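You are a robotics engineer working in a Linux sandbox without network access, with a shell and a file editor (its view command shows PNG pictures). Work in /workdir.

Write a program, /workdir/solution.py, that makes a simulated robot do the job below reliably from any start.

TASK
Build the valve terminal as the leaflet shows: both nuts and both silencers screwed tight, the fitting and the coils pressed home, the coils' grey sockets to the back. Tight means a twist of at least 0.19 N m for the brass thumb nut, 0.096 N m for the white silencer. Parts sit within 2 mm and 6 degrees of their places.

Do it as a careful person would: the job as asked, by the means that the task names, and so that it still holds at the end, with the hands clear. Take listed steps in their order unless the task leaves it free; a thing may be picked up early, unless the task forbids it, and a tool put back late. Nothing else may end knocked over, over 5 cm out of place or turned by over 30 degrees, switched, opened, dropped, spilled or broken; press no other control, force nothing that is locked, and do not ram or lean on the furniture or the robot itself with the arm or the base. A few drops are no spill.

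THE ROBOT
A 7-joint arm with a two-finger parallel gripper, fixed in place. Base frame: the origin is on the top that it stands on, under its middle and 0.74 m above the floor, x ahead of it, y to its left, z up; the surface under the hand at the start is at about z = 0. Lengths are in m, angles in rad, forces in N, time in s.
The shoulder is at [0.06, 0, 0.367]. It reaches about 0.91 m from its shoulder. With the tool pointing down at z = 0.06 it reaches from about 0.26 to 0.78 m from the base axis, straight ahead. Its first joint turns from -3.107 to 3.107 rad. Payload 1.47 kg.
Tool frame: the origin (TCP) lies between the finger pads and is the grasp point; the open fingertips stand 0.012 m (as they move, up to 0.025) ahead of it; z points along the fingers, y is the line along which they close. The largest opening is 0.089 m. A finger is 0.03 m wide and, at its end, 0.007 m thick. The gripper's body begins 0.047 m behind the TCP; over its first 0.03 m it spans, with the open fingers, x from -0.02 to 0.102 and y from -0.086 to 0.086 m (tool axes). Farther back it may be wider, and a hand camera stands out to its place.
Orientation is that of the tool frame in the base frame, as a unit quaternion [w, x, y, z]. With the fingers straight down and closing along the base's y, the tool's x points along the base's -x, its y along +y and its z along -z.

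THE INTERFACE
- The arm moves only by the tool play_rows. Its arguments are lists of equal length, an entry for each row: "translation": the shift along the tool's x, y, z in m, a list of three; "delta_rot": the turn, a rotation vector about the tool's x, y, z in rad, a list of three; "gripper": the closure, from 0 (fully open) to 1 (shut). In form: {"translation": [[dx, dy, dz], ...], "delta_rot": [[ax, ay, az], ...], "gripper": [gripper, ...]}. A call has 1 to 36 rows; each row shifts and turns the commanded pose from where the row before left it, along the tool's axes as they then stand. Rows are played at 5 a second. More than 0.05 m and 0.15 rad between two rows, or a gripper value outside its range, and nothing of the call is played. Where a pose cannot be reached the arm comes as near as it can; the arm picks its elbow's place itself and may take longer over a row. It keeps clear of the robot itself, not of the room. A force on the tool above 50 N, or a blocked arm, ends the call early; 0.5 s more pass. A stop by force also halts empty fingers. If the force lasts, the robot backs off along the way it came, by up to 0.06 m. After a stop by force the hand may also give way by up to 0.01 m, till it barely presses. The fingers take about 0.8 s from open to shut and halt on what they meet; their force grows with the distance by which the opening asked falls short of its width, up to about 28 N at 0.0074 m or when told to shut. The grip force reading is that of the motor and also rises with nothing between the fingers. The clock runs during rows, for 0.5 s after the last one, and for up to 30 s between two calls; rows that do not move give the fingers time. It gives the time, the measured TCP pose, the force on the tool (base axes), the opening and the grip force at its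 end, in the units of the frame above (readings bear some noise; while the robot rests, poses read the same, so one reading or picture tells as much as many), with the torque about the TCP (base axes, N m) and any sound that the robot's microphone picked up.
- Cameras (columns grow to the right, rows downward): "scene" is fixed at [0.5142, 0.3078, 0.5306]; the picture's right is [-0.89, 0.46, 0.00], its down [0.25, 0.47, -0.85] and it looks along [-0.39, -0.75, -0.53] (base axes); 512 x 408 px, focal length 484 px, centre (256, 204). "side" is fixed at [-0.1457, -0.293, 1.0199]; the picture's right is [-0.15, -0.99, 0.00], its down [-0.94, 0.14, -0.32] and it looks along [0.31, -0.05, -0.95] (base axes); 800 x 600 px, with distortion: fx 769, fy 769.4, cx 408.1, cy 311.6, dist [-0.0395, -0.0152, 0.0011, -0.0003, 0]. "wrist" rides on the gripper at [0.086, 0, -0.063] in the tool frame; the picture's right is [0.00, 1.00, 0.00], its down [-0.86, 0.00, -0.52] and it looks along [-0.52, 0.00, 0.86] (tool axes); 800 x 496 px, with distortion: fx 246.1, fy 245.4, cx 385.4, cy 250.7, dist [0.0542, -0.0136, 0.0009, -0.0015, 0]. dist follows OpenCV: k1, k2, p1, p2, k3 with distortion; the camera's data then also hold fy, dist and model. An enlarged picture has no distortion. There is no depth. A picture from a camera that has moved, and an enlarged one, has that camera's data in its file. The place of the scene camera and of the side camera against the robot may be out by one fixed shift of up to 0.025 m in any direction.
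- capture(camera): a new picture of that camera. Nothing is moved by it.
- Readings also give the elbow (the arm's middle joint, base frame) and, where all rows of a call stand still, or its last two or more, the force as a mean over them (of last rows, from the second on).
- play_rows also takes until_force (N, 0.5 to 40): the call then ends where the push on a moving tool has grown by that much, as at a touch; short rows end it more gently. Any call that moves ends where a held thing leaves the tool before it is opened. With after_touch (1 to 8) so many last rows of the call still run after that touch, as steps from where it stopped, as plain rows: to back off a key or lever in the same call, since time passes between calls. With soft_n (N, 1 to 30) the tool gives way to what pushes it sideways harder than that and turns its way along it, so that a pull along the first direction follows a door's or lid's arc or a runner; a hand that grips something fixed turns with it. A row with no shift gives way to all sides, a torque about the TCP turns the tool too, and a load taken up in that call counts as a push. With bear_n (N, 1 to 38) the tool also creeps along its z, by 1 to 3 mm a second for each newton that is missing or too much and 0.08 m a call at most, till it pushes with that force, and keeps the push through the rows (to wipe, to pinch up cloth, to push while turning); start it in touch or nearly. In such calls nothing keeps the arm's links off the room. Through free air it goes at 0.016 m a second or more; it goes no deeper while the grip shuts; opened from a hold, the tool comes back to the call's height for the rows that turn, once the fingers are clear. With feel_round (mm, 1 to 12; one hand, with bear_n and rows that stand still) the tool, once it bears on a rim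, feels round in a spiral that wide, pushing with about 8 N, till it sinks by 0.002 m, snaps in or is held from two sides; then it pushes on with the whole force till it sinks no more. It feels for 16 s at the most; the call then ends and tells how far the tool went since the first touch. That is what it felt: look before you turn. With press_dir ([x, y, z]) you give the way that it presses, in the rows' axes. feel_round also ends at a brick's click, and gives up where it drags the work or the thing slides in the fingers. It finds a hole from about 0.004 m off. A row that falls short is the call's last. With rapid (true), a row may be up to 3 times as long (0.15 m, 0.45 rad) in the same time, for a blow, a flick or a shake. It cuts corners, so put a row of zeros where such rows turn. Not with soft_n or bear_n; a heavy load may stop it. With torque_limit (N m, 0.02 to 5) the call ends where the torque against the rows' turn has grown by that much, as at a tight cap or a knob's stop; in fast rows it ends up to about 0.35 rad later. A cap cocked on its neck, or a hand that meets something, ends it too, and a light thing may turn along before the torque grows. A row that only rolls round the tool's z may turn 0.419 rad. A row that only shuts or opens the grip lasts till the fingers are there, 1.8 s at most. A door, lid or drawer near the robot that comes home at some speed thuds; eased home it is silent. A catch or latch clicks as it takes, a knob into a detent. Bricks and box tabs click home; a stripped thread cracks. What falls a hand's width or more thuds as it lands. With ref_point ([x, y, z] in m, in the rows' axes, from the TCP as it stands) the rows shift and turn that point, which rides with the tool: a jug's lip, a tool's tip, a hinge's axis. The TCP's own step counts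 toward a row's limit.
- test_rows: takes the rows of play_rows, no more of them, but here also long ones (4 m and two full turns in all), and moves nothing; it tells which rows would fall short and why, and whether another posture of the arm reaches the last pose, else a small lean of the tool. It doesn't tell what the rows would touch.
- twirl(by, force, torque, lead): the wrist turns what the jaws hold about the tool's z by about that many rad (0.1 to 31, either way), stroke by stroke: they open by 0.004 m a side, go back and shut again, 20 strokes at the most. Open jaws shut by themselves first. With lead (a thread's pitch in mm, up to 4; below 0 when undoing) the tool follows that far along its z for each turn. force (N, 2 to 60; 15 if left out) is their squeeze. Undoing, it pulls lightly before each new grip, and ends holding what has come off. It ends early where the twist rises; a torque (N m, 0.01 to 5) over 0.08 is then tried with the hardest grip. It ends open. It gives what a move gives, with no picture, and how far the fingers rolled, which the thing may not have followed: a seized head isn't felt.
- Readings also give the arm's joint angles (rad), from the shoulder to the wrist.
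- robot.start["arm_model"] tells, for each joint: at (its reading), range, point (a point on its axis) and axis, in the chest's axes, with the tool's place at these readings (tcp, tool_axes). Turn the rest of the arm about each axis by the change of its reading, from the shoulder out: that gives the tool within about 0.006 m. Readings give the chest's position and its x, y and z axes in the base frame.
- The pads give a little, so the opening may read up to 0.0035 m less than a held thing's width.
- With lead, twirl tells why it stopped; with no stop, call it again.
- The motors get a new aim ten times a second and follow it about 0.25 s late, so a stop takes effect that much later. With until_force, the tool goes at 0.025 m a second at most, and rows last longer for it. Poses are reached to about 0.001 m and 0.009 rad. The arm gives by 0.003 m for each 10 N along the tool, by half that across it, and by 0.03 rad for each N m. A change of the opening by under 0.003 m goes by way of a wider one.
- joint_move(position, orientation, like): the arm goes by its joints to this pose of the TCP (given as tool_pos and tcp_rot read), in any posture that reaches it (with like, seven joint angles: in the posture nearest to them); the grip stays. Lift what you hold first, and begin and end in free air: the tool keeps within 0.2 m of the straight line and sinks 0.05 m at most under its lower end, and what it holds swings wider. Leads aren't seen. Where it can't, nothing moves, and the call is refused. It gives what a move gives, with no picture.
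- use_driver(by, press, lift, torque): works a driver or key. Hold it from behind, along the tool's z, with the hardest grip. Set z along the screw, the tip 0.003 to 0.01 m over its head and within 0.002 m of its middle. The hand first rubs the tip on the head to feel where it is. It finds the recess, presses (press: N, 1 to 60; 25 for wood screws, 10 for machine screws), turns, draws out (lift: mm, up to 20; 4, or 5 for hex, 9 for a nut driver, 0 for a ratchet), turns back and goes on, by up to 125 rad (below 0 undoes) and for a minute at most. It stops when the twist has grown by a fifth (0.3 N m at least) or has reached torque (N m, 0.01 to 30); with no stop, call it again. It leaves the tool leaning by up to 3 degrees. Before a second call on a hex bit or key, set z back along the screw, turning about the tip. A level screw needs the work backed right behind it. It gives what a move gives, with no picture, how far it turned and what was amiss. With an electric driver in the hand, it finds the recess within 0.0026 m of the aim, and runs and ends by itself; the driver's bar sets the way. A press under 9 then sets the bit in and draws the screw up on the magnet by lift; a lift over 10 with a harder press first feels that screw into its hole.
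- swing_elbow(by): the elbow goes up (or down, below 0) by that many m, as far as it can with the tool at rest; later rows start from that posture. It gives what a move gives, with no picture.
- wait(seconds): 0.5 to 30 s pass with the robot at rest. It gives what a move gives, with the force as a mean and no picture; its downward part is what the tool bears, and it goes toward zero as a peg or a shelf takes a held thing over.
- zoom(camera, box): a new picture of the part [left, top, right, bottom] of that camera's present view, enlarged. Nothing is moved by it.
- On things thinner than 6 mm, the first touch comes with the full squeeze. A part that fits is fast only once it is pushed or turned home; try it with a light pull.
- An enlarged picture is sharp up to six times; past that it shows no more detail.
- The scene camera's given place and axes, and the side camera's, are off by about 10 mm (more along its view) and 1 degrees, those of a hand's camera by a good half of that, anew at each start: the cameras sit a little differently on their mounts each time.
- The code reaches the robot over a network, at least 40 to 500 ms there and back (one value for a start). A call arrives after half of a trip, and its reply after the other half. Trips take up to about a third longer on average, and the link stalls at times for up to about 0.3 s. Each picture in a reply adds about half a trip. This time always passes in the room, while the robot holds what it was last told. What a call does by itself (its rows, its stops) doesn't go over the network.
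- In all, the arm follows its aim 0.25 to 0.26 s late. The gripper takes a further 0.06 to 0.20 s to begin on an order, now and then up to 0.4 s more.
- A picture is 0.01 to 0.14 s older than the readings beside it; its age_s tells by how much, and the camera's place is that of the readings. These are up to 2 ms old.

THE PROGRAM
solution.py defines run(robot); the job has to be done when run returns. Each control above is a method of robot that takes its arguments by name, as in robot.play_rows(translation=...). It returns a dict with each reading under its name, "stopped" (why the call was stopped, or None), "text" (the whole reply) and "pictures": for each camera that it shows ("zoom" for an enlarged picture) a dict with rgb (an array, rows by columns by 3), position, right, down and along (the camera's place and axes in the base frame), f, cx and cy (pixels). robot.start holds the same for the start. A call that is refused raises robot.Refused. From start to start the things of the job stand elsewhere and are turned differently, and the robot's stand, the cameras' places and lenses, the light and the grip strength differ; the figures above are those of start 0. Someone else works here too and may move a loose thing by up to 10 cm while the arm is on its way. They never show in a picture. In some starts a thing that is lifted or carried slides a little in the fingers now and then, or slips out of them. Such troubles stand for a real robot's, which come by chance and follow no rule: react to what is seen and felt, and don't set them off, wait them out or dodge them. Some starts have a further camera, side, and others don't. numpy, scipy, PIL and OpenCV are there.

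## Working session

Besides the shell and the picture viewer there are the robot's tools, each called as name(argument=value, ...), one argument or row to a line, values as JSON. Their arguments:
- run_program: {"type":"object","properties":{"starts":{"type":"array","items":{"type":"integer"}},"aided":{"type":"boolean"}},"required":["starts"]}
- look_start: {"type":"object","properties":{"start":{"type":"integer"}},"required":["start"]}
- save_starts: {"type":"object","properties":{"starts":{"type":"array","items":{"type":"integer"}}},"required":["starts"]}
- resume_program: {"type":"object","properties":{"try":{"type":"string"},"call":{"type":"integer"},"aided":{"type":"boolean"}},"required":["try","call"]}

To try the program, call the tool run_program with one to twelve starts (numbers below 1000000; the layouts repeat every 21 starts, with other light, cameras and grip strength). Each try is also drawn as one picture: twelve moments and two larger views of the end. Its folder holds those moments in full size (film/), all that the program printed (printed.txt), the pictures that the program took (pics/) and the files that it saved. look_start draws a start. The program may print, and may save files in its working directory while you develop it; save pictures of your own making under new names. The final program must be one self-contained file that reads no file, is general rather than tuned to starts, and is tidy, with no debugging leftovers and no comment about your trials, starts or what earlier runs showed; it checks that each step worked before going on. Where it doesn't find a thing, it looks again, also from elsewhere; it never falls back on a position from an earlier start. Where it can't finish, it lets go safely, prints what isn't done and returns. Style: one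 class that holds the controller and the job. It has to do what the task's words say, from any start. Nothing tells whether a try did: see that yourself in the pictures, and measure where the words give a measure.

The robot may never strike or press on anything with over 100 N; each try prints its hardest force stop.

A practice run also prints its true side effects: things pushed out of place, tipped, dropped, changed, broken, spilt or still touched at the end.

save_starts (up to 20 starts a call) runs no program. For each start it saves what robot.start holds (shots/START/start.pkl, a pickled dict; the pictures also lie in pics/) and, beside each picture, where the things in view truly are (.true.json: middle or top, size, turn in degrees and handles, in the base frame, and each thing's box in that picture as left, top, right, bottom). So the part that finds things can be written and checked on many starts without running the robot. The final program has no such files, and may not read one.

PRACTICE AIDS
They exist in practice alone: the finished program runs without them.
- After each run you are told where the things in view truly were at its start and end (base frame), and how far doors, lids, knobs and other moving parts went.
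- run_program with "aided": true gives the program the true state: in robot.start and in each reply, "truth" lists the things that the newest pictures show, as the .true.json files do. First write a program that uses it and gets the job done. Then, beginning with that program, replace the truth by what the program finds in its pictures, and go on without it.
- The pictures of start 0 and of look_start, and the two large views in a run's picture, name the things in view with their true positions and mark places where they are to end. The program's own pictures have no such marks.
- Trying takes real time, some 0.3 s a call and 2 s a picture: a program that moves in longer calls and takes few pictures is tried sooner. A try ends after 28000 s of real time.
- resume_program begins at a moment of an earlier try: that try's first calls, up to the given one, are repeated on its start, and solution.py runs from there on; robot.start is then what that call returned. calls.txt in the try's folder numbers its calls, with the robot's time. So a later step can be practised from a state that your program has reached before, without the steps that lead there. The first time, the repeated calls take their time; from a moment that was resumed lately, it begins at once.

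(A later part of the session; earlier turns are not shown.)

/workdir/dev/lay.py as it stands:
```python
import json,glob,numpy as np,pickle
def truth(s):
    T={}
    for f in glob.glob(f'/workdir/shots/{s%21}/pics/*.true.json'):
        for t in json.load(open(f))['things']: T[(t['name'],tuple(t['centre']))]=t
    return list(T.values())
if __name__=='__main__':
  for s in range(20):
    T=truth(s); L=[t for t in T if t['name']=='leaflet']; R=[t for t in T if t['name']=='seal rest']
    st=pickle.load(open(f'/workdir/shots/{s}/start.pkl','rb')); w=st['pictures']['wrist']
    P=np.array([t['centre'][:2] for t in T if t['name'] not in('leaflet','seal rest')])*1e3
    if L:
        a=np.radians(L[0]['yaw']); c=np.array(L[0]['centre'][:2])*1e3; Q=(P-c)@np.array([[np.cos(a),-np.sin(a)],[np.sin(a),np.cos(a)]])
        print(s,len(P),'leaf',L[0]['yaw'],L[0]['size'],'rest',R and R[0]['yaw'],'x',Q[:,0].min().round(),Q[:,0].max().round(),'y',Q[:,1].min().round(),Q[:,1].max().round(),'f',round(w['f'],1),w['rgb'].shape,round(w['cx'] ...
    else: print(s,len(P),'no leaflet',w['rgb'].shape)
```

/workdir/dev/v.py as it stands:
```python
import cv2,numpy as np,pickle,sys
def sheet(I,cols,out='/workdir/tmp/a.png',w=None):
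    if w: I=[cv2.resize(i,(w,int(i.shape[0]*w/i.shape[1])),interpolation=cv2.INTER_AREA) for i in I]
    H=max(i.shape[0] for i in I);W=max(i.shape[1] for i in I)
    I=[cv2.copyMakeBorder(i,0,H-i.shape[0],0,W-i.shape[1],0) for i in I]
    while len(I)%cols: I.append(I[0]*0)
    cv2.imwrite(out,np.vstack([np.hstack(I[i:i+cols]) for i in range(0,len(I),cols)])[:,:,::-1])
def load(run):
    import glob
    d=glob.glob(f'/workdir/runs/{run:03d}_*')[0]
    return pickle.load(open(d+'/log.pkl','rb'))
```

```bash
cd /workdir && cat dev/src/70_build.py; cat dev/t_drop.py; cat dev/t_all.py; cat dev/dbg.py
```

```text
    # Assembling

    def manifold_in(self, view):
        """The manifold's pose as this view shows it, which takes up what is left of the camera's error."""
        others = self.things(self.manifold)
        if self.held:
            others.append(body(self.held.solids, view.hand @ self.held.grip))
        pose, support = fit(self.manifold, [view], others, (1, 1, 1, .001, .001, .003), reaches=(1.8, 1.2, .8, .6))
        self.note('seat', (inv(self.manifold.pose) @ pose)[:3, 3], turn_of(inv(self.manifold.pose) @ pose) * 1e3, support, view=view, pose=pose, name='manifold') if self.held else None
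        return pose if support > .3 else self.manifold.pose

    def line_up(self, at):
        """Brings the held part just above its seat, by a picture of both.

        Gives the seat, the hand's pose for when the part will be home, and the room that the fingers have there.
        A part that has turned in the fingers, or is not seen well in them, is better taken anew.
        """
        held, kind = self.held, KINDS[self.held.name]
        lift, first = kind.entry - kind.seated, held.grip
        for _ in range(3):
            grip = held.grip
            askew = kind.torque and (abs(grip[0, 3]) > 1.5 or grip[2, 2] > -.9992)
            seating = self.seating(self.relief(), held.name, at, grip, held.hold.width)
            if askew or norm(turn_of(grip @ inv(first))) > .07 or seating is None:
                break
            seat, room = seating
            hover = raised(self.manifold.pose @ seat @ inv(grip), lift + 8)
            if norm(self.aim - hover) > 12 and not self.travel(hover):
                raise RuntimeError('the seat could not be reached')
            self.glide(hover[:3, 3], step=4, until_force=6)
            view, support = self.follow_slip()
            if held.grip is grip:
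                if support < .37 - .03 * self.tries:
                    break
                home = self.manifold_in(view) @ seat @ inv(grip)
                self.settle(raised(home, lift + 1.5))
                if self.touching():
                    break
                return seat, home, room
            self.rise(15)
        raise RuntimeError(f'the {held.name} cannot be put on as it sits in the fingers')

    def feel_round(self, force):
        """Feels round on a rim for the seat; tells whether the part sank in or is held from two sides."""
        caught = self.stay(5, bear_n=force, feel_round=3, press_dir=(-self.aim[2, :3]).tolist())['stopped']
        self.note('FELT', (self.tool() - self.aim)[:3, 3], caught)
        self.aim = self.tool()
        self.check_hold()
        if not caught:
            self.jump(self.aim, self.joints())
        return bool(caught)

    def insert(self, at):
        """Starts the held part into its seat, and gives what line_up gives."""
        kind = KINDS[self.held.name]
        for _ in range(3):
            seat, home, room = self.line_up(at)
            rim, entered = (home[2, 3] + height - kind.seated for height in (kind.entry, kind.entered))
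            self.rise(entered - 2 - .3 * kind.push - self.aim[2, 3], step=.7, until_force=kind.push)
            self.note('depth', rim - self.tool()[2, 3], 'need', rim - entered, (self.tool() - home)[:2, 3], self.reading['ft_force'])
            if self.tool()[2, 3] > entered and self.feel_round(kind.push + 1):
                entered = rim - .7
            if self.tool()[2, 3] > entered:
                self.rise(entered - 3 - self.aim[2, 3], step=.7, until_force=2)
            if self.tool()[2, 3] <= entered:
                return seat, home, room
            self.rise(rim + 8 - self.aim[2, 3])
        raise RuntimeError(f'the {self.held.name} would not go into its seat')

    def put_on(self, name, at):
        """Fetches a part and pushes it on. A threaded one is only started, and stays in the fingers."""
        kind = KINDS[name]
        self.fetch(name, at)
        self.snapped = False
        seat, home, room = self.insert(at)
        if kind.torque:
            self.jump(raised(home, self.tool()[2, 3] - home[2, 3] - 1), self.joints())
        else:
            self.rise(min(home[2, 3] - 2 - self.aim[2, 3], 0), step=1.5, until_force=7)
            self.note('pushed', self.tool()[2, 3] - home[2, 3], self.reading['ft_force'], self.snapped)
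            self.release(room)
        self.mounted.append(Record(name=name, solids=kind.solids, pose=self.manifold.pose @ seat,
                                   home=home[:3, 3], height=self.tool()[2, 3] - home[2, 3], tight=False))

    def take_over(self, name, at):
        """Looks whether a part already sits in this seat, and if so counts it as put on."""
        kind, hold = KINDS[name], KINDS[name].pinches[0]
        part, view = self.find(name)
        seat = self.manifold.pose @ level(*at, kind.seated)
        offset = inv(seat) @ part.pose
        twist = kind.period and abs(wrap(yaw_of(offset) * 2 * np.pi / kind.period)) * kind.period / 2 / np.pi
        self.note('SEAT?', name, offset[:3, 3], twist * 57.3, offset[2, 2])
        if (norm(offset[:2, 3]) < 1.8 and twist < .075 and offset[2, 2] > .998
                and offset[2, 3] < kind.entered - kind.seated + 1):
            self.forget(part)
            part.pose, part.height, part.tight = seat, max(offset[2, 3], 0), False
            part.home = seat[:3, 3] + UP * (hold.point[2] - hold.bite + tip_ahead(hold.width))
            self.mounted.append(part)
            if not kind.torque:
                self.height_felt(part, 32 if kind.snaps else 10)

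    def stroke(self, part, torque, most=STROKE):
        """Screws on, keeping the camera away from the arm, and rolls back; tells whether the torque was reached."""
        home, outward = part.home, azimuth_of(part.home)
        by = float(np.clip(wrap(yaw_of(self.aim) - outward) + STROKE / 2, .5, most))
        reply = self.call('twirl', by=by, lead=1, torque=torque, force=20)
        self.note('twirl', torque, self.tool()[:3, 3] - home, self.gap(), reply['text'].split('\n')[12:], brief='stopped' not in reply['text'] and 'nothing' not in reply['text'])
        self.aim, self.opening = self.tool(), self.gap() - 3.6
        if 'nothing' in reply['text'] or 'its limit' in reply['text']:
            self.open_to(32)
            raise RuntimeError('the part could not be turned')
        back = wrap(outward - yaw_of(self.aim)) + STROKE / 2
        rows = int(abs(back) / .4) + 1
        self.play([[0, 0, 0]] * rows, [[0, 0, -back / rows]] * rows)
        part.height = max(part.height - by / (2 * np.pi), -.6)
        self.aim = hand_frame(home + UP * part.height, outward + STROKE / 2)
        if norm((self.tool() - self.aim)[:3, 3]) > .9:
            self.settle(self.aim, .6)
        return 'torque asked for' in reply['text']

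    def screw(self, part):
        """Turns a started part down till it is tight. Fingers too weak for the torque are asked for a little less."""
        kind = KINDS[part.name]
        if not self.held:
            hand = hand_frame(part.home + UP * part.height, azimuth_of(part.home) + STROKE / 2)
            self.open_to(kind.pinches[0].width + 9)
            if not self.travel(raised(hand, 35)):
                raise RuntimeError(f'the {part.name} could not be reached')
            self.lower_to(raised(hand, 35))
            self.settle(raised(hand, 35), .6)
            self.lower_to(hand)
        self.held = None
        for share in [1] * (4 + int(part.height * 2 * np.pi / STROKE)) + [.92, .92, .86, .86]:
            part.tight = self.stroke(part, share * kind.torque)
            if part.tight:
                self.stroke(part, 1.12 * kind.torque, most=1.2)
                break

    def height_seen(self, part):
        """Rises and looks: how far a part stands above its place, or None if the picture does not show it there."""
        self.rise(35)
        view = self.look_at(part)
        place = self.manifold_in(view) @ inv(self.manifold.pose) @ part.pose
        freedom = .1, .1, 2, .01, .01, .01 if KINDS[part.name].period else 0
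        pose, support = best_of(fit(body(part.solids, raised(place, by)), [view], self.things(self.manifold, part),
                                    freedom, crosswise=True) for by in (0, 3, 7))
        self.note('VERIFY', part.name, (inv(place) @ pose)[:3, 3], turn_of(inv(place) @ pose) * 57.3, support, view=view, pose=pose, name=part.name)
        return (pose - place)[2, 3] if support > .42 and (inv(place) @ pose)[2, 2] > .998 else None

    def height_felt(self, part, force):
        """Presses on a part with the fingertips: how far it then stands above its place."""
        top, relief = top_of(part.solids), self.relief()
        yaws = sorted(yaw_of(part.pose) + np.arange(4) * np.pi / 2,
                      key=lambda yaw: abs(wrap(yaw - azimuth_of(part.pose[:3, 3]))))
        for gap, offset, yaw in product((0, 14), (0, -8), yaws):
            hand = hand_frame(moved(part.pose, (0, offset, top + tip_ahead(gap))), yaw)
            if self.hand_fits(relief, relief, raised(hand, 2.5), gap, 0, 2) and self.reachable(relief, hand, gap):
                self.open_to(gap)
                if self.travel(raised(hand, 12)):
                    break
        else:
            raise RuntimeError(f'the {part.name} could not be pressed home')
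        if self.glide(hand[:3, 3] + 12 * UP, step=4, until_force=4):
            self.settle(raised(hand, 12), .8)
        self.rise(hand[2, 3] - 3 - .4 * force - self.aim[2, 3], step=1, until_force=force)
        height = self.tool()[2, 3] - hand[2, 3]
        self.note('PRESSED', part.name, height, self.reading['ft_force'], self.snapped)
        self.rise(30)
        return height

    def measure(self, part):
        """Finds how far a part stands above its place: by sight, and in doubt by pressing on it."""
        kind = KINDS[part.name]
        height = self.height_seen(part)
        if height is None or abs(height) > 1.3 or (kind.snaps and not self.snapped):
            height = self.height_felt(part, 32 if kind.snaps else 10)
        part.height = height

    def mount_part(self, name, at, done):
        """Does the step that follows so many done ones and checks it. What an earlier try left is looked at anew."""
        kind = KINDS[name]
        if self.held:
            self.set_down()
        if len(self.mounted) > done:
            part = self.mounted.pop()
            self.loose.append(Record(name=name, solids=part.solids, pose=raised(part.pose, max(part.height, 0))))
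        if self.tries:
            self.take_over(name, at)
        if len(self.mounted) == done:
            self.put_on(name, at)
        part = self.mounted[-1]
        if kind.torque:
            self.screw(part)
        self.measure(part)
        if abs(part.height) > 1.7:
            raise RuntimeError(f'the {name} is not home')
        if kind.torque and not part.tight:
            raise RuntimeError(f'the {name} is not tight')

    def keep_trying(self, step, *arguments):
        """Repeats a step until it works; tells whether it did. A search in vain counts as several tries."""
        self.tries = 0
        while self.tries < 14:
            try:
                step(*arguments)
                return True
            except Exception as trouble:
                self.note('TROUBLE', trouble, '' if type(trouble) in (RuntimeError, LookupError) else traceback.format_exc())
                print(f'Trouble: {trouble}.')
                self.tries += 5 if isinstance(trouble, LookupError) else 1
        return False

    def let_go(self):
        """Leaves whatever is in the fingers on the table or right below, and takes the hand clear."""
        if self.held and not self.keep_trying(lambda: self.held and self.set_down()):
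            self.rise(-self.aim[2, 3], step=3, until_force=4)
            self.release(5)
        self.rise(100)

    def build(self):
        steps = list(LEAFLET)
        if self.keep_trying(self.locate_manifold) and self.keep_trying(self.survey):
            while steps and self.keep_trying(self.mount_part, *steps[0], len(self.mounted)):
                steps.pop(0)
        self.keep_trying(self.let_go)
        print('Not done: ' + ', '.join(name for name, _ in steps) + '.' if steps else 'The valve terminal is built.')
import os, re
GROUPS = [('fitting', 'silencer', 'plate'), ('blue valve', 'red valve', 'yellow valve', 'bar'), ('nut', 'coil')]
def ticket():
    for k in range(999):
        try: os.mkdir(f'/workdir/tmp/grp/{k}'); return k
        except FileExistsError: pass
class Clumsy(ValveTerminalJob):
    """practice only: drops parts on purpose"""
    def setup(self):
        self.rng = np.random.default_rng(int(self.lens['rgb'].sum()) + SALT)
        self.group = ORDER[ticket() % len(ORDER)]; self.left = 0; self.mode = None
    def call(self, *a, **k):
        if time.time() - self.t0 > CAP: raise SystemExit
        return super().call(*a, **k)
    def height_seen(self, part):
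        h = super().height_seen(part)
        if part.name == 'coil': self.note('TRUTH', self.snapped, [(t.get('tilt'), t['yaw'], t['centre']) for t in self.reading.get('truth') or [] if 'coil' in t['name'] and t['centre'][2] > .05])
        return h
    def drop(self, how):
        self.left -= 1; self.mode = None
        v = self.rng.normal(0, 7, 2) if how != 'hover' else self.rng.normal(0, 2.5, 2)
        self.opening = min(self.held.gap + 14, 88)
        row = self.aim[:3, :3].T @ np.r_[v, 0] / 1000
        self.note('DROP', how, self.held.name, (self.tool() @ self.held.grip)[:3, 3])
        self.play([row.tolist()] * 3, [[0, 0, 0]] * 3); self.aim = level(*3 * v) @ self.aim
        self.held.gap += 30; gap = self.held.gap - 30
        try: ValveTerminalJob.check_hold(self)
        finally: self.open_to(gap + 4)
    def pick(self, *a):
        super().pick(*a)
        self.mode = self.rng.choice(MODES) if self.left and a[1].to_seat else None
    def jump(self, pose, joints):
        if self.held and self.mode == 'lift': self.drop('lift')
        far = norm((pose - self.aim)[:3, 3]) > 30
        if self.held and self.mode == 'way' and far:
            q = self.joints() + (joints - self.joints()) * self.rng.uniform(.3, .95)
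            super().jump(self.forward(q)[0], q); self.drop('way')
        return super().jump(pose, joints)
    def glide(self, place, **o):
        if self.held and self.mode in ('above', 'way') and o.get('until_force') == 6: self.drop('above')
        return super().glide(place, **o)
    def follow_slip(self):
        if self.mode == 'hover': self.drop('hover')
        return super().follow_slip()
    def build(self):
        self.setup(); out = self.out
        if not (self.keep_trying(self.locate_manifold) and self.keep_trying(self.survey)): return
        for name, at in LEAFLET:
            mine = name in GROUPS[self.group]
            if not mine and (name == 'silencer' or self.group == 0 or (self.group == 1 and name in GROUPS[2])): continue
            self.left = DROPS if mine else 0
            ok = self.keep_trying(self.mount_part, name, at, len(self.mounted))
            if mine or not ok: out.append(f'{name}:{"ok" if ok else "FAIL"}/{self.tries}')
            if not ok:
                self.keep_trying(self.let_go)
                if name not in ('fitting', 'silencer', 'nut', 'coil'): break
_print = print
def print(*a, file=None):
    if file: _print(*a, file=file)
def run(robot):
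    job = Clumsy(robot); job.t0 = t = time.time(); job.out = []
    try:
        job.build()
    except SystemExit:
        _print('CAP')
    except Exception:
        _print(traceback.format_exc()[-500:])
    finally:
        _save(job); _print(*job.out, 'real', round(time.time() - t), 'cpu', round(time.process_time()))
ORDER, DROPS, SALT, CAP = (0, 1, 2), 2, 1, 2400
MODES = ['way', 'above', 'above', 'above', 'hover']
def run(robot):
    job = ValveTerminalJob(robot); t=time.time()
    try:
        job.build()
    except Exception:
        print(traceback.format_exc()[-500:])
    finally:
        _save(job); print('real', round(time.time()-t), 'cpu', round(time.process_time()))


import pickle, time, traceback
np.set_printoptions(precision=2, suppress=True, linewidth=200)
LOG = []
def _note(self, *words, brief=False, **data):
    if words:
        line = f"[{self.reading['clock']:.0f}] " + ' '.join(str(round(float(w), 3) if isinstance(w, (float, np.floating)) else w) for w in words)
        with open('full.txt', 'a') as f: print(line, file=f)
        if not brief and words[0] not in ('guess', 'view'):
            with open('trace.txt', 'a') as f: print(line, file=f)
    if data:
        v = data.get('view')
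        if v is not None: data['view'] = Record(**{k: (cv2.imencode('.jpg', x, [1, 97])[1] if k == 'rgb' else x) for k, x in vars(v).items() if k in ('rgb', 'focal', 'centre', 'given', 'pose', 'hand')}, gap=self.gap())
        LOG.append(dict(data, tag=words, clock=self.reading['clock'], loose=[(p.name, p.pose) for p in self.loose], mounted=[(p.name, p.pose) for p in self.mounted]))
ValveTerminalJob.note = _note
def _save(job):
    pickle.dump(dict(log=LOG, mount_error=job.mount_error, manifold=job.manifold and job.manifold.pose, grey=job.grey, table=job.table, clutter=np.packbits(job.clutter)), open('log.pkl', 'wb'))
```

```bash
cd /workdir && sed -n 1,400p dev/src/10_geo.py
```

```text
"""Builds the valve terminal with the wrist camera and the force sensor.

Lengths are in mm and poses are 4 x 4 matrices in the base frame. A part's own frame stands on its
foot; the manifold's stands on the table under its middle hole, with x toward port 5 and y to the back.
"""
from functools import lru_cache
from itertools import islice, product
from types import SimpleNamespace as Record

import cv2
import numpy as np
from numpy.linalg import inv, norm
from scipy.optimize import least_squares
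from scipy.spatial import cKDTree
from scipy.spatial.transform import Rotation


# Geometry

SHOULDER = np.array([60., 0])
UP = np.array([0., 0, 1])


def frame(position=(0, 0, 0), turn=(0, 0, 0)):
    pose = np.eye(4)
    pose[:3, :3] = cv2.Rodrigues(np.array(turn, float))[0]
    pose[:3, 3] = position
    return pose


def level(x, y, z=0, yaw=0):
    return frame((x, y, z), (0, 0, yaw))


def hand_frame(position, yaw, pitch=0):
    """Fingers down with the camera toward yaw; pitch swings the fingers toward the camera's side."""
    return level(*position, yaw) @ np.diag([1., -1, -1, 1]) @ frame(turn=(0, pitch, 0))


def raised(pose, by):
    return level(0, 0, by) @ pose


def nudged(pose, step, pivot):
    """The pose shifted by step[:3] and turned by step[3:] about the pivot."""
    return frame(pivot + step[:3], step[3:]) @ frame(-pivot) @ pose


def moved(pose, points):
    return np.asarray(points, float) @ pose[:3, :3].T + pose[:3, 3]


def turn_of(pose):
    return Rotation.from_matrix(pose[:3, :3]).as_rotvec()


def yaw_of(pose):
    return np.arctan2(pose[1, 0], pose[0, 0])


def azimuth_of(point):
    return np.arctan2(point[1] - SHOULDER[1], point[0] - SHOULDER[0])


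def from_shoulder(radius, azimuth):
    return SHOULDER + radius * np.array([np.cos(azimuth), np.sin(azimuth)])


def wrap(angle):
    return (angle + np.pi) % (2 * np.pi) - np.pi


def unit(vectors):
    return vectors / np.maximum(norm(vectors, axis=-1, keepdims=True), 1e-9)


def lattice(*axes):
    return np.stack(np.meshgrid(*axes, indexing='ij'), -1).reshape(-1, len(axes))


# Shapes: every thing is a list of coloured convex prisms

def prism(outline, bottom, top, colour, taper=1.0):
    outline = np.array(outline, float)
    count, middle = len(outline), outline.mean(0)
    this = np.arange(count)
    following = np.roll(this, -1)
    corners = np.r_[np.c_[outline, np.full(count, bottom)],
                    np.c_[middle + (outline - middle) * taper, np.full(count, top)]]
    sides = unit(np.cross(corners[following] - corners[this], corners[this + count] - corners[this]))
    edges = np.r_[np.c_[this, following, this, np.full(count, count)],
                  np.c_[this + count, following + count, this, np.full(count, count + 1)],
                  np.c_[following, following + count, this, following]]
    return Record(corners=corners, middle=corners.mean(0), edges=edges, colour=colour,
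                  normals=np.r_[sides, [[0, 0, -1], [0, 0, 1]]],
                  levels=np.r_[(sides * corners[:count]).sum(1), -bottom, top])


def rod(radius, bottom, top, colour, at=(0, 0), taper=1.0):
    angles = np.arange(24) * np.pi / 12
    return prism(radius * np.c_[np.cos(angles), np.sin(angles)] + at, bottom, top, colour, taper)


def block(xs, ys, zs, colour):
    (left, right), (front, back) = sorted(xs), sorted(ys)
    return prism([(right, front), (right, back), (left, back), (left, front)], *zs, colour)


def hole(radius, z, at=(0, 0)):
    return rod(radius, z - .02, z + .02, 'hole', at)


def body(solids, pose):
    return Record(solids=solids, pose=pose)


def corners_of(solids):
    return np.concatenate([solid.corners for solid in solids])


def middle_of(solids):
    corners = corners_of(solids)
    return (corners.min(0) + corners.max(0)) / 2


def broad(solids):
    return [solid for solid in solids if np.ptp(solid.corners[:, 0]) > 9.9 and solid.colour != 'hole']


def top_of(solids):
    """The height of the highest face that is broad enough to press on."""
    return corners_of(broad(solids))[:, 2].max()


DECK = 30
STATIONS = (-38, 0, 38)
SUPPLY_PORT, EXHAUST_PORTS, STUDS = (-68, 21), ((-104, 6), (104, 6)), ((-66, -13), (66, -13))
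AIR_HOLES = list(product(STATIONS, (-10, 0, 10)))
MANIFOLD = (
    [block((-120, 120), (-34, 34), (0, DECK), 'grey')]
    + [hole(2.35, DECK, at) for at in AIR_HOLES]
    + [hole(4.85, DECK, at) for at in EXHAUST_PORTS] + [hole(5.2, DECK, SUPPLY_PORT)]
    + [rod(2, DECK, 39, 'grey', at) for at in product(STATIONS, (-22, 22))]
    + [rod(radius, low, high, 'grey', at) for at in STUDS for radius, low, high in ((5.5, DECK, 63), (3, 63, 83))])
MANIFOLD_TRIM = (
    [block((side * 120, side * 140), (-34, 34), (0, 4), 'grey') for side in (-1, 1)]
    + [rod(4.5, 4, 9, 'grey', at) for at in product((-131, 131), (-20, 20))]
    + [block((x + side - 5, x + side + 5), (-48, -34), (7, 17), 'blue') for x in STATIONS for side in (-8, 8)])


def pinch(axis, width, point, bite):
    """A way to hold a part: the closing axis, the width, the point between the pads and how far the tips pass it."""
    return Record(axis=axis, width=width, point=np.array(point, float), bite=bite)


def kind(count, solids, mark, period, pinches=(), tumbles=(), heights=(0, 0, 0), push=8, torque=0, snaps=False,
         reversible=False):
    """A sort of part.

    mark is a telling patch (colour, size, place, leeway), period the turn after which the part looks the same (0 for
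    round ones) and tumbles the other ways it can lie. The heights are those of its foot where it meets its seat, where
    it has surely gone in under the force push, and where it ends: dropped on, snapped in or screwed down with torque.
    """
    entry, entered, seated = heights
    return Record(count=count, solids=solids, mark=mark, period=np.radians(period), pinches=pinches, tumbles=tumbles,
                  entry=entry, entered=entered, seated=seated, push=push, torque=torque, snaps=snaps,
                  reversible=reversible, length=np.ptp(corners_of(solids), axis=0).max())


UPRIGHT, ON_HEAD = (0, 0, 0), (0, 180, 0)
ON_SIDE, ON_OTHER_SIDE, ON_FRONT, ON_BACK = (0, 90, 0), (0, -90, 0), (90, 0, 0), (-90, 0, 0)


def valve(cap):
    solids = [block((-11.5, 11.5), (-28.8, 28.8), (0, 10), 'grey'),
              block((-11.5, 11.5), (-18, 28.8), (10, 30), 'grey'), block((-11.4, 11.4), (-28.7, -18), (10, 29.7), cap),
              rod(4.3, 30, 55, 'brass', (0, 16)), rod(4.3, 55, 58.2, 'brass', (0, 16), taper=.7)]
    return kind(1, solids, (cap, 11, (0, -23, 22), 9), 360,
                [pinch(1, 58, (0, 0, 19), 6), pinch(0, 23, (0, 0, 22), 6), pinch(2, 30, (0, -9, 15), 4)],
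                (ON_SIDE, ON_OTHER_SIDE, ON_FRONT, ON_BACK), heights=(39, 35.8, 33))


KINDS = {
    'holder': kind(1, [block((-75, 75), (-22, 22), (0, 14), 'teal')], ('teal', 34, (0, 0, 14), 60), 180),
    'rest': kind(1, [block((-78, 78), (-32, 32), (0, 6), 'tray')]
                 + [block((-76, 76), (y - 3, y + 3), (6, 16), 'steel') for y in (-12, 12)],
                 ('tray', 46, (0, 0, 10), 55), 180),
    'plate': kind(3, [block((-11.5, 11.5), (-29, 29), (0, 3), 'green')]
                  + [hole(2.5 if abs(y) > 10 else 2.8, 3, (0, y)) for y in (-22, -10, 0, 10, 22)],
                  ('green', 22, (0, 0, 3), 20), 180,
                  [pinch(axis, width, (0, 0, 1.5), bite) for axis, width in ((1, 58), (0, 23)) for bite in (2.5, .8)],
                  heights=(39, 35.8, DECK), reversible=True),
    'blue valve': valve('blue'),
    'red valve': valve('red'),
    'yellow valve': valve('brass'),
    'nut': kind(2, [rod(6.8, 0, 9.7, 'brass'), rod(12.15, 9.7, 21.7, 'brass'), hole(3.25, 21.7), hole(3.25, 0)],
                ('brass', 18, (0, 0, 16), 8), 0, [pinch(1, 24.7, (0, 0, 15.5), 5), pinch(2, 21.3, (0, 0, 10.7), 5)],
                (ON_SIDE, ON_HEAD), heights=(83, 81, 75), push=5, torque=.225),
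    'fitting': kind(1, [rod(4.4, 0, 8.6, 'steel'), rod(7.1, 8.6, 25.4, 'steel'), rod(7, 25.4, 28.6, 'blue'),
                        hole(3.8, 28.6)], ('blue', 9, (0, 0, 27), 7), 0,
                    [pinch(1, 15, (0, 0, 18), 5), pinch(2, 28.5, (0, 0, 14.3), 4)], (ON_SIDE,),
                    heights=(DECK, 26.5, 21), push=13, snaps=True),
    'coil': kind(3, [block((-11, 11), (-11.4, 11.4), (0, 26.4), 'black'), hole(5, 26.4), hole(5, 0),
                     block((-8, 8), (11.4, 21.8), (5.4, 21.1), 'grey')], ('black', 20, (0, 0, 16), 10), 360,
                 [pinch(0, 22.6, (0, 0, 19), 5), pinch(1, 33.6, (0, 5.1, 17), 4), pinch(2, 26.3, (0, 0, 13.2), 4)],
                 (ON_SIDE, ON_FRONT, ON_BACK), heights=(91, 84, 63), snaps=True, reversible=True),
    'silencer': kind(2, [rod(4.65, 0, 7.8, 'black'), rod(9.5, 7.8, 21.5, 'black'), rod(9.1, 21.5, 39.3, 'white'),
                         rod(9.1, 39.3, 43.4, 'white', taper=.83)],
                     ('white', 15, (0, 0, 36), 10), 0,
                     [pinch(1, 19.7, (0, 0, 16), 4), pinch(2, 43.2, (0, 0, 21.6), 5)], (ON_SIDE,),
                     heights=(DECK, 26.8, 23.3), push=5, torque=.14),
    'bar': kind(1, [block((-78, 78), (-8, 8), (0, 12), 'grey'), hole(3.6, 12, (-66, 0)), hole(3.6, 12, (66, 0))],
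                ('grey', 14, (0, 0, 9), 70), 180,
                [pinch(1, 16, (x, 0, 7), 4) for x in (0, -19, 19, -45, 45)]
                + [pinch(2, 12, (x, 0, 6), 1) for x in (0, -35, 35, -65, 65)],
                (ON_FRONT,), heights=(83, 77, 63), reversible=True),
}
FURNITURE = ('holder', 'rest')
PARTS = [name for name in KINDS if name not in FURNITURE]
LEAFLET = ([('fitting', SUPPLY_PORT)] + [('silencer', at) for at in EXHAUST_PORTS] + [('plate', (x, 0)) for x in STATIONS]
           + [(f'{colour} valve', (x, 0)) for colour, x in zip(('blue', 'red', 'yellow'), STATIONS)]
           + [('bar', (0, -13))] + [('nut', at) for at in STUDS] + [('coil', (x, 16)) for x in STATIONS])

STAND = [block((-140, 140), (-127, 228), (70, 100), 'black'), rod(100, 0, 70, 'black'),
         rod(66, 100, 450, 'white', (60, 0)), rod(25, 100, 900, 'black', (-100, 190))]
PALM = [block((-28, 28), (-51, 51), (-100, -46), 'black'), block((-37, 37), (-53, 51), (-175, -100), 'black'),
        block((-57, -28), (-17, 17), (-120, -79), 'black'), block((35, 80), (-12, 12), (-130, -92), 'black'),
        block((73, 102), (-15, 15), (-99, -63), 'black')]


def tip_ahead(gap):
    """How far the fingertips stand ahead of the TCP at this opening."""
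    return float(np.interp(gap, (0, 12.6, 22, 40, 62, 88.6), (24.4, 25.2, 25.3, 24.1, 20.7, 12.3)))


@lru_cache(maxsize=None)
def finger_solids(gap):
    """Pad, rib, knuckle and the two links of both fingers, in the tool frame."""
    pieces = ((16.3, 0, 7.5, -42, 0), (9, 7, 13.5, -50, -12), (15, 0, 19, -62, -39),
              (8, 19, 34, -75, -47), (8, 34, 51, -100, -57))
    tip = tip_ahead(gap)
    return [block((-half, half), (side * (gap / 2 + inner), side * min(gap / 2 + outer, 88)),
                  (tip + rear, tip + front), 'black')
            for side in (-1, 1) for half, inner, outer, rear, front in pieces]


def skin(solids, spacing):
    """Points all over the boxes around these solids."""
    points = []
    for solid in solids:
        low, high = solid.corners.min(0), solid.corners.max(0)
        grid = lattice(*(np.linspace(a, b, int(np.ceil((b - a) / spacing)) + 1) for a, b in zip(low, high)))
        points.append(grid[((grid == low) | (grid == high)).any(1)])
    return np.concatenate(points)


PALM_POINTS = skin(PALM, 10)


@lru_cache(maxsize=None)
def finger_points(gap):
    return skin(finger_solids(gap), 4)


def covered(points, eye, bodies):
    """Which points the bodies hide from the eye."""
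    hidden = np.zeros(len(points), bool)
    if not len(points):
        return hidden
    sight = unit(points.mean(0) - eye)
    spread = norm(np.cross(points - eye, sight), axis=1).max()
    for thing in bodies:
        into = inv(thing.pose)
        near, far, line = moved(into, points), moved(into, eye), into[:3, :3] @ sight
        for solid in thing.solids:
            aside = solid.middle - far - line * (line @ (solid.middle - far))
            if solid.colour == 'hole' or norm(aside) > spread + norm(solid.corners[0] - solid.middle):
                continue
            start = near @ solid.normals.T - solid.levels + .15
            slope = (far - near) @ solid.normals.T + 1e-9
            crossing = -start / slope
            hidden |= np.where(slope < 0, crossing, 0).max(1) < np.where(slope > 0, crossing, 1).min(1)
    return hidden


def contour(thing, eye, spacing):
    """Points and tangents along the outlines and the top rims that a body shows to the eye."""
    local = moved(inv(thing.pose), eye)
    starts, spans = [], []
    for solid in thing.solids:
        facing, edges = solid.normals @ local > solid.levels, solid.edges
        shown = (facing[edges[:, 2]] != facing[edges[:, 3]]) | (facing[-1] & (edges[:, 3] == len(facing) - 1))
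        if solid.colour == 'hole':
            shown = edges[:, 3] == len(facing) - 1
        starts.append(solid.corners[edges[shown, 0]])
        spans.append(solid.corners[edges[shown, 1]] - starts[-1])
    starts, spans = np.concatenate(starts), np.concatenate(spans)
    counts = np.ceil(norm(spans, axis=1) / spacing).astype(int)
    edge = np.repeat(np.arange(len(counts)), counts)
    share = np.concatenate([(np.arange(count) + .5) / count for count in counts])
    return moved(thing.pose, starts[edge] + spans[edge] * share[:, None]), unit(spans[edge]) @ thing.pose[:3, :3].T


def engulfs(outer, inner, margin):
    """Whether a body's middle lies in the bulk of another, or within the margin of it."""
    point = moved(inv(outer.pose) @ inner.pose, middle_of(broad(inner.solids)))
    return any((solid.normals @ point < solid.levels + (6 if solid.colour == 'blue' else margin)).all()
               for solid in broad(outer.solids))
```

```bash
cd /workdir && sed -n 1,90p dev/src/30_find.py; cat tmp/r1.py; cat dev/u.py; ls runs | tail -20
```

```text
# Finding things by their colours

NEUTRAL = ('grey', 'steel', 'white', 'black', 'hole')
COLOURS = NEUTRAL + ('brass', 'red', 'blue', 'green', 'teal', 'tray')
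CHART_SIZE, CHART_ORIGIN = (1300, 1150), (650, 650)


def ramp(values, zero, one):
    return np.clip((values - zero) / (one - zero), 0, 1)


def hues(rgb):
    """Red and blue against green, and the brightness, all as logarithms."""
    red, green, blue = np.moveaxis(np.log(rgb.astype(np.float32) + 5), -1, 0)
    return np.stack([red - green, blue - green, green], -1)


def paint(view, things, shape, corner=(0, 0)):
    """A picture of the bodies as the view would show them, as numbers of COLOURS counted from one."""
    labels = np.zeros(shape, np.uint8)
    for thing in things:
        eye = moved(inv(thing.pose), view.pose[:3, 3])
        for solid in sorted(thing.solids, key=lambda solid: (solid.colour == 'hole', -norm(solid.middle - eye))):
            if solid.colour != 'hole' or (eye[2] > solid.middle[2]) == (solid.middle[2] > 1):
                pixels = np.clip(project(view, moved(thing.pose, solid.corners)) - corner, -9999, 9999)
                cv2.fillConvexPoly(labels, cv2.convexHull(np.round(pixels * 16).astype(np.int32)),
                                   COLOURS.index(solid.colour) + 1, shift=4)
    return labels


def disc(radius):
    return cv2.getStructuringElement(cv2.MORPH_ELLIPSE, (2 * radius + 1, 2 * radius + 1))


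def grown(mask, by):
    return cv2.dilate(mask.astype(np.uint8), disc(by)) > 0


def large_patches(mask, area):
    _, patches, sizes, _ = cv2.connectedComponentsWithStats(np.uint8(mask))
    return (mask > 0) & (sizes[:, 4] > area)[patches]


def plan_view(view, chart, grey, table):
    """The view redrawn from straight above on the chart's millimetre grid, split into colours."""
    width, height = view.size
    corners = moved(chart, onto_plane(view, [(0, 0), (width, 0), (0, height), (width, height)], 0))[:, :2]
    eye = moved(chart, view.pose[:3, 3])
    low = np.clip(np.maximum(corners.min(0), eye[:2] - 150 - eye[2] / 2), 0, np.array(CHART_SIZE) - 8).astype(int)
    high = np.clip(np.minimum(corners.max(0), eye[:2] + 150 + eye[2] / 2), low + 8, CHART_SIZE).astype(int)
    lens = np.array([[view.focal, 0, view.centre[0], 0], [0, view.focal, view.centre[1], 0], [0, 0, 1, 0]])
    homography = (lens @ inv(chart @ view.pose) @ level(*low))[:, [0, 1, 3]]

    def redrawn(image):
        return cv2.warpPerspective(image, homography, (high - low).tolist(),
                                   flags=cv2.INTER_LINEAR | cv2.WARP_INVERSE_MAP)

    blurred = cv2.GaussianBlur(view.rgb.astype(np.float32), (0, 0), max(.7, view.focal / eye[2] / 2.5))
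    plan = Record(source=view, focal=eye[2], centre=eye[:2] - low, window=np.s_[low[1]:high[1], low[0]:high[0]],
                  pose=inv(chart) @ frame(eye) @ np.diag([1., 1, -1, 1]), size=high - low)
    plan.valid = redrawn(np.uint8(~grown(paint(view, [view.fingers], (height, width)), 5)) * 255) == 255
    seen, plan.shades = hues(redrawn(blurred)), np.log(redrawn(blurred) + 20)
    hue, toward_table = seen[..., :2] - np.float32(grey[:2]), np.float32(table - grey)[:2]
    red, blue = hue[..., 0], hue[..., 1]
    pale = ramp(np.hypot(red, blue), .34, .24)
    like_table = ramp(hue @ toward_table / (toward_table @ toward_table), .4, .8)
    bare = plan.valid & (pale * like_table > .9)
    light = seen[..., 2] - np.float32(np.median(seen[..., 2][bare]) if bare.mean() > .1 else table[2])
    dark = ramp(light, -.8, -1.15)
    plan.tints = {name: np.uint8(255 * tint) * plan.valid for name, tint in dict(
        table=pale * like_table * ramp(light, -1.25, -.95),
        grey=pale * (1 - like_table) * (1 - dark),
        steel=ramp(np.hypot(red, blue), .5, .36) * (.9 - .55 * like_table * ramp(light, -.3, -.12)),
        white=pale * (1 - like_table) * ramp(light, -.4, -.05),
        black=dark * ramp(np.hypot(red, blue), .4, .28),
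        hole=ramp(light, -.6, -1),
        brass=ramp(blue, -.2, -.45) * ramp(red, -.1, .05),
        red=ramp(red, .25, .45) * ramp(blue, -.45, -.25),
        blue=ramp(blue - red, .4, .62) * ramp(blue, .22, .36),
        green=ramp(red, -.28, -.45) * ramp(blue, -.17, -.3),
        tray=ramp(red, -.17, -.26) * ramp(blue, .36, .26)).items()}
    plan.tints['teal'] = cv2.subtract(plan.tints['tray'], plan.tints['green'])
    plan.ground = np.maximum(plan.tints['table'], plan.tints['teal'])
    return plan


def explain(plan, known, taken):
    """Counts the known bodies as ground, and keeps the colours of the taken ones from passing for another part's."""
exec(open('/workdir/dev/u.py').read())
import resource
def relocate(d,s,e,spread=1):
    L=d['log']; i=[k for k,x in enumerate(L) if x is e][0]; V=[x['view'] for x in L[i-e['count']:i]]; j=rejob(d,s,e,verbose=False); j.reading={}
    rv=[min(j.loose,key=lambda p:norm(p.pose-r)+1e3*(p.name!=e['name'])) for r in e['rivals']]
    it=iter(V[1:]); left=[len(V)-1]
    def ho(*a): left[0]-=1; return left[0]>=0
    j.hover_over=ho; j.look=lambda *a:next(it); t=time.time(); pose,sure=j.pose_from_all_sides(e['name'],V[0],e['spot'],e['radius'],*rv)
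    print(s,round(e['clock']),e['name'],'old',e['tag'][2],round(e['tag'][3]),round(e['tag'][4],2),'new',j.N[-1][2],round(j.N[-1][3]),round(sure,2),round(time.time()-t),resource.getrusage(0).ru_maxrss//1000,flush=True)
    return j,V,pose
def locs(run,s,*clocks):
    d=load(run,s); return [relocate(d,s,e) for e in d['log'] if e['tag'][0]=='LOCATE' and (not clocks or round(e['clock']) in clocks)]
if __name__=='__main__':
    R=locs(28,3,905,934,977,1866)+locs(28,19,1458,1498,1830); ims=[]
    for j,V,pose in R[:2]: ims+=[shown(dict(view=v,pose=pose,name='nut',clock=0,tag=['']),crop=330) for v in V]
    grid(ims,4)
import os; os.environ["OMP_NUM_THREADS"]=os.environ["OPENBLAS_NUM_THREADS"]="1"; os.environ["MALLOC_TRIM_THRESHOLD_"]="1000000000"
import sys,glob,pickle,json,time
sys.path.insert(0,'/workdir/dev')
exec(''.join(open(f).read() for f in sorted(glob.glob('/workdir/dev/src/*.py'))))
from v import sheet
np.set_printoptions(precision=2, suppress=True, linewidth=200)
def rundir(run,start=None): return sorted(glob.glob(f'/workdir/runs/{run:03d}_start{"*" if start is None else start}'))
def load(run,start=None):
    d=pickle.load(open((run if isinstance(run,str) else rundir(run,start)[0])+'/log.pkl','rb'))
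    for e in d['log']:
        v=e.get('view')
        if v is not None:
            v.rgb=cv2.imdecode(v.rgb,1); v.size=np.array(v.rgb.shape[1::-1]); v.fingers=body(finger_solids(round(v.gap)),v.hand)
            v.smooth=np.log(cv2.GaussianBlur(v.rgb.astype(np.float32),(0,0),1)+20)
    return d
def ortho(views,M,xs,ys,z=0):
    G=lattice(ys[::-1],xs,[z])[:,[1,0,2]]; W=moved(M,G); best=np.full(len(G),1e9); out=np.zeros((len(G),3),np.uint8)
    for v in views:
        px=project(v,W); d=norm(W[:,:2]-v.pose[:2,3],axis=1); k=inside(v,px)&(d<best)
        out[k]=sample(v.rgb,px.reshape(len(ys),len(xs),2)).reshape(-1,3)[k]; best[k]=d[k]
    return out.reshape(len(ys),len(xs),3)
def draw(view,things,others=(),gain=1.3,col=(255,0,0)):
    im=np.clip(view.rgb*gain,0,255).astype(np.uint8); eye=view.pose[:3,3]
    for t in things:
        P,_=contour(t,eye,1.); P=P[~covered(P,eye,[t,view.fingers,*others])]
        for u in project(view,P): cv2.circle(im,tuple(np.round(np.clip(u,-9,9999)*4).astype(int)),4,col,-1,shift=2)
    return im
def picview(f,mount_error=np.eye(4)):
    j=json.load(open(f[:-4]+'.json')); rgb=cv2.imread(f)[:,:,::-1].copy(); given=ValveTerminalJob.camera_of(j)
    mount=frame((86,0,-63),turn_of(np.array([[0,1,0],[-0.8559,0,-0.5172],[-0.5172,0,0.8559]]).T))
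    return Record(rgb=rgb,focal=j['f'],centre=np.array([j['cx'],j['cy']]),smooth=np.log(cv2.GaussianBlur(rgb.astype(np.float32),(0,0),1)+20),given=given,pose=given@mount_error,fingers=body(finger_solids(89),given@inv(mount)))
import lay
KIND={'green seal plate':'plate','clamp bar':'bar','black solenoid coil':'coil','brass thumb nut':'nut','white silencer':'silencer','blue supply fitting':'fitting','seal rest':'rest','fitting holder':'holder'}
def true_parts(s):
    out=[]
    for t in lay.truth(s):
        k=KIND.get(t['name'],t['name'])
        if k in KINDS:
            P=level(t['centre'][0]*1e3,t['centre'][1]*1e3,t['foot_top_z'][0]*1e3,np.radians(t['yaw']))
            if k=='coil': P=P@frame((0,-5,0))
            if not any(o.kind==k and norm(o.pose-P)<5 for o in out): out.append(Record(kind=k,name=k,tilt=t.get('tilt'),solids=KINDS[k].solids,pose=P))
    return out

def offline(d,verbose=False):
    j=ValveTerminalJob.__new__(ValveTerminalJob); M=d['manifold']; j.manifold=body(MANIFOLD+MANIFOLD_TRIM,M); j.stand=body(STAND,np.eye(4)); j.loose=[]; j.mounted=[]; j.held=None; j.hunches=[]; j.last_seen={}
    j.chart=level(*CHART_ORIGIN)@inv(M); j.clutter=np.ones(CHART_SIZE[::-1],bool); j.N=[]
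    G=lattice(np.arange(-110,110,4.),np.arange(-28,28,4.),[30])
    j.grey=np.median([np.median(hues(sample(e['view'].rgb,project(e['view'],moved(e['pose'],G))[None]))[0],0) for e in d['log'] if e['tag'][0]=='cal'],0)
    j.V=[e['view'] for e in d['log'] if e['tag'][0]=='scan' and e['view']]
    j.table=np.median(np.concatenate([hues(v.rgb[::8,::8]).reshape(-1,3) for v in j.V]),0)
    j.note=lambda *w,**k:(j.N.append(w),verbose and print(*[round(float(x),2) if isinstance(x,(float,np.floating)) else x for x in w]))
    return j
def grade(j,s):
    T=true_parts(s); out=[]
    for p in j.loose:
        m=moved(p.pose,middle_of(p.solids)); c=[t for t in T if t.name==p.name]
        if not c: continue
        t=min(c,key=lambda t:norm(t.pose[:2,3]-m[:2])); per=KINDS[p.name].period
        e=norm((m-(t.pose[:3,3] if t.tilt else moved(t.pose,middle_of(t.solids))))[:2]); a=abs(np.degrees((yaw_of(p.pose)-yaw_of(t.pose)+per/2)%per-per/2)) if per else 0; tl=np.degrees(np.arccos(np.clip(p.pose[2,2],-1,1)))
        if e>4 or a>4 or tl>5 or t.tilt: out.append(f'{p.name} e{e:.0f} a{a:.0f} tilt{tl:.0f}/{t.tilt}')
    return out+['MISSING '+k for k in KINDS if len(j.parts(k))<KINDS[k].count]
def load(run,start=None):
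    d=pickle.load(open((run if isinstance(run,str) else rundir(run,start)[0])+'/log.pkl','rb'))
    for e in d['log']:
        v=e.get('view')
        if v is not None:
            v.rgb=cv2.imdecode(v.rgb,1); v.size=np.array(v.rgb.shape[1::-1]); v.fingers=body(finger_solids(round(v.gap)),v.hand)
            v.smooth=np.log(cv2.GaussianBlur(v.rgb.astype(np.float32),(0,0),1)+20)
    return d
def rejob(d,s,e=None,verbose=True):
    """offline job in the state of log entry e"""
    class R: pass
    r=R(); r.start=pickle.load(open(f'/workdir/shots/{s%21 if s%21<20 else 0}/start.pkl','rb')); j=ValveTerminalJob(r); M=d['manifold']
    j.manifold=body(MANIFOLD+MANIFOLD_TRIM,M); j.chart=level(*CHART_ORIGIN)@inv(M); j.grey,j.table=d['grey'],d['table']; j.N=[]
    j.clutter=np.unpackbits(d['clutter'])[:CHART_SIZE[0]*CHART_SIZE[1]].reshape(CHART_SIZE[::-1])>0
    e=e or d['log'][-1]
    j.loose,j.mounted=([Record(name=n,solids=KINDS[n].solids,pose=p) for n,p in e[k]] for k in('loose','mounted'))
    j.note=lambda *w,**k:(j.N.append(w),verbose and w[0]!='view' and print(*[round(float(x),2) if isinstance(x,(float,np.floating)) else x for x in w]))
    return j
def shown(e,crop=None,size=(440,273)):
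    v=e['view']; things=[body(MANIFOLD if e.get('name','manifold')=='manifold' else KINDS[e['name']].solids,e['pose'])] if 'pose' in e else [body(KINDS[n].solids,p) for n,p in e['loose']]
    im=draw(v,things)
    if crop and 'pose' in e:
        c=project(v,moved(e['pose'],middle_of(things[0].solids))); im=cv2.getRectSubPix(im,(crop,crop*size[1]//size[0]),tuple(map(float,c)))
    im=cv2.resize(im,size,interpolation=cv2.INTER_AREA); cv2.putText(im,f"{e['clock']:.0f} {e['tag'][0]} {e.get('name','')}",(4,14),0,.5,(255,255,0),1); return im
def grid(ims,cols=3,out='/workdir/tmp/a.png'):
    ims=list(ims); ims+=[ims[0]*0]*(-len(ims)%cols); cv2.imwrite(out,np.vstack([np.hstack(ims[i:i+cols]) for i in range(0,len(ims),cols)])[:,:,::-1])
class LazyView:
    def __init__(s,v): s.__dict__.update(vars(v)); s.jpg=s.__dict__.pop('rgb')
    def __getattr__(s,k):
        if k=='rgb': s.rgb=cv2.imdecode(s.jpg,1)
        elif k=='size': s.size=np.array(s.rgb.shape[1::-1])
        elif k=='fingers': s.fingers=body(finger_solids(round(s.gap)),s.hand)
        elif k=='smooth': s.smooth=np.log(cv2.GaussianBlur(s.rgb.astype(np.float32),(0,0),1)+20)
        else: raise AttributeError(k)
        return s.__dict__[k]
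def load(run,start=None):
    d=pickle.load(open((run if isinstance(run,str) else rundir(run,start)[0])+'/log.pkl','rb'))
    for e in d['log']:
        if e.get('view') is not None: e['view']=LazyView(e['view'])
    return d
def raw(e,crop,gamma=.5):
    v=e['view']; c=project(v,moved(e['pose'],middle_of(KINDS[e['name']].solids))); im=cv2.getRectSubPix(v.rgb,(crop,crop*273//440),tuple(map(float,c)))
    im=(255*(im/255.)**gamma).astype(np.uint8); im=cv2.resize(im,(440,273),interpolation=cv2.INTER_CUBIC); cv2.putText(im,f"{e['clock']:.0f} {e['tag'][0]}",(4,14),0,.5,(255,255,0),1); return im
025_start6
025_start8
026_start1
026_start10
026_start13
026_start15
026_start18
026_start9
027_start13
027_start18
027_start2
027_start5
027_start7
027_start9
028_start1
028_start10
028_start12
028_start15
028_start19
028_start3
```

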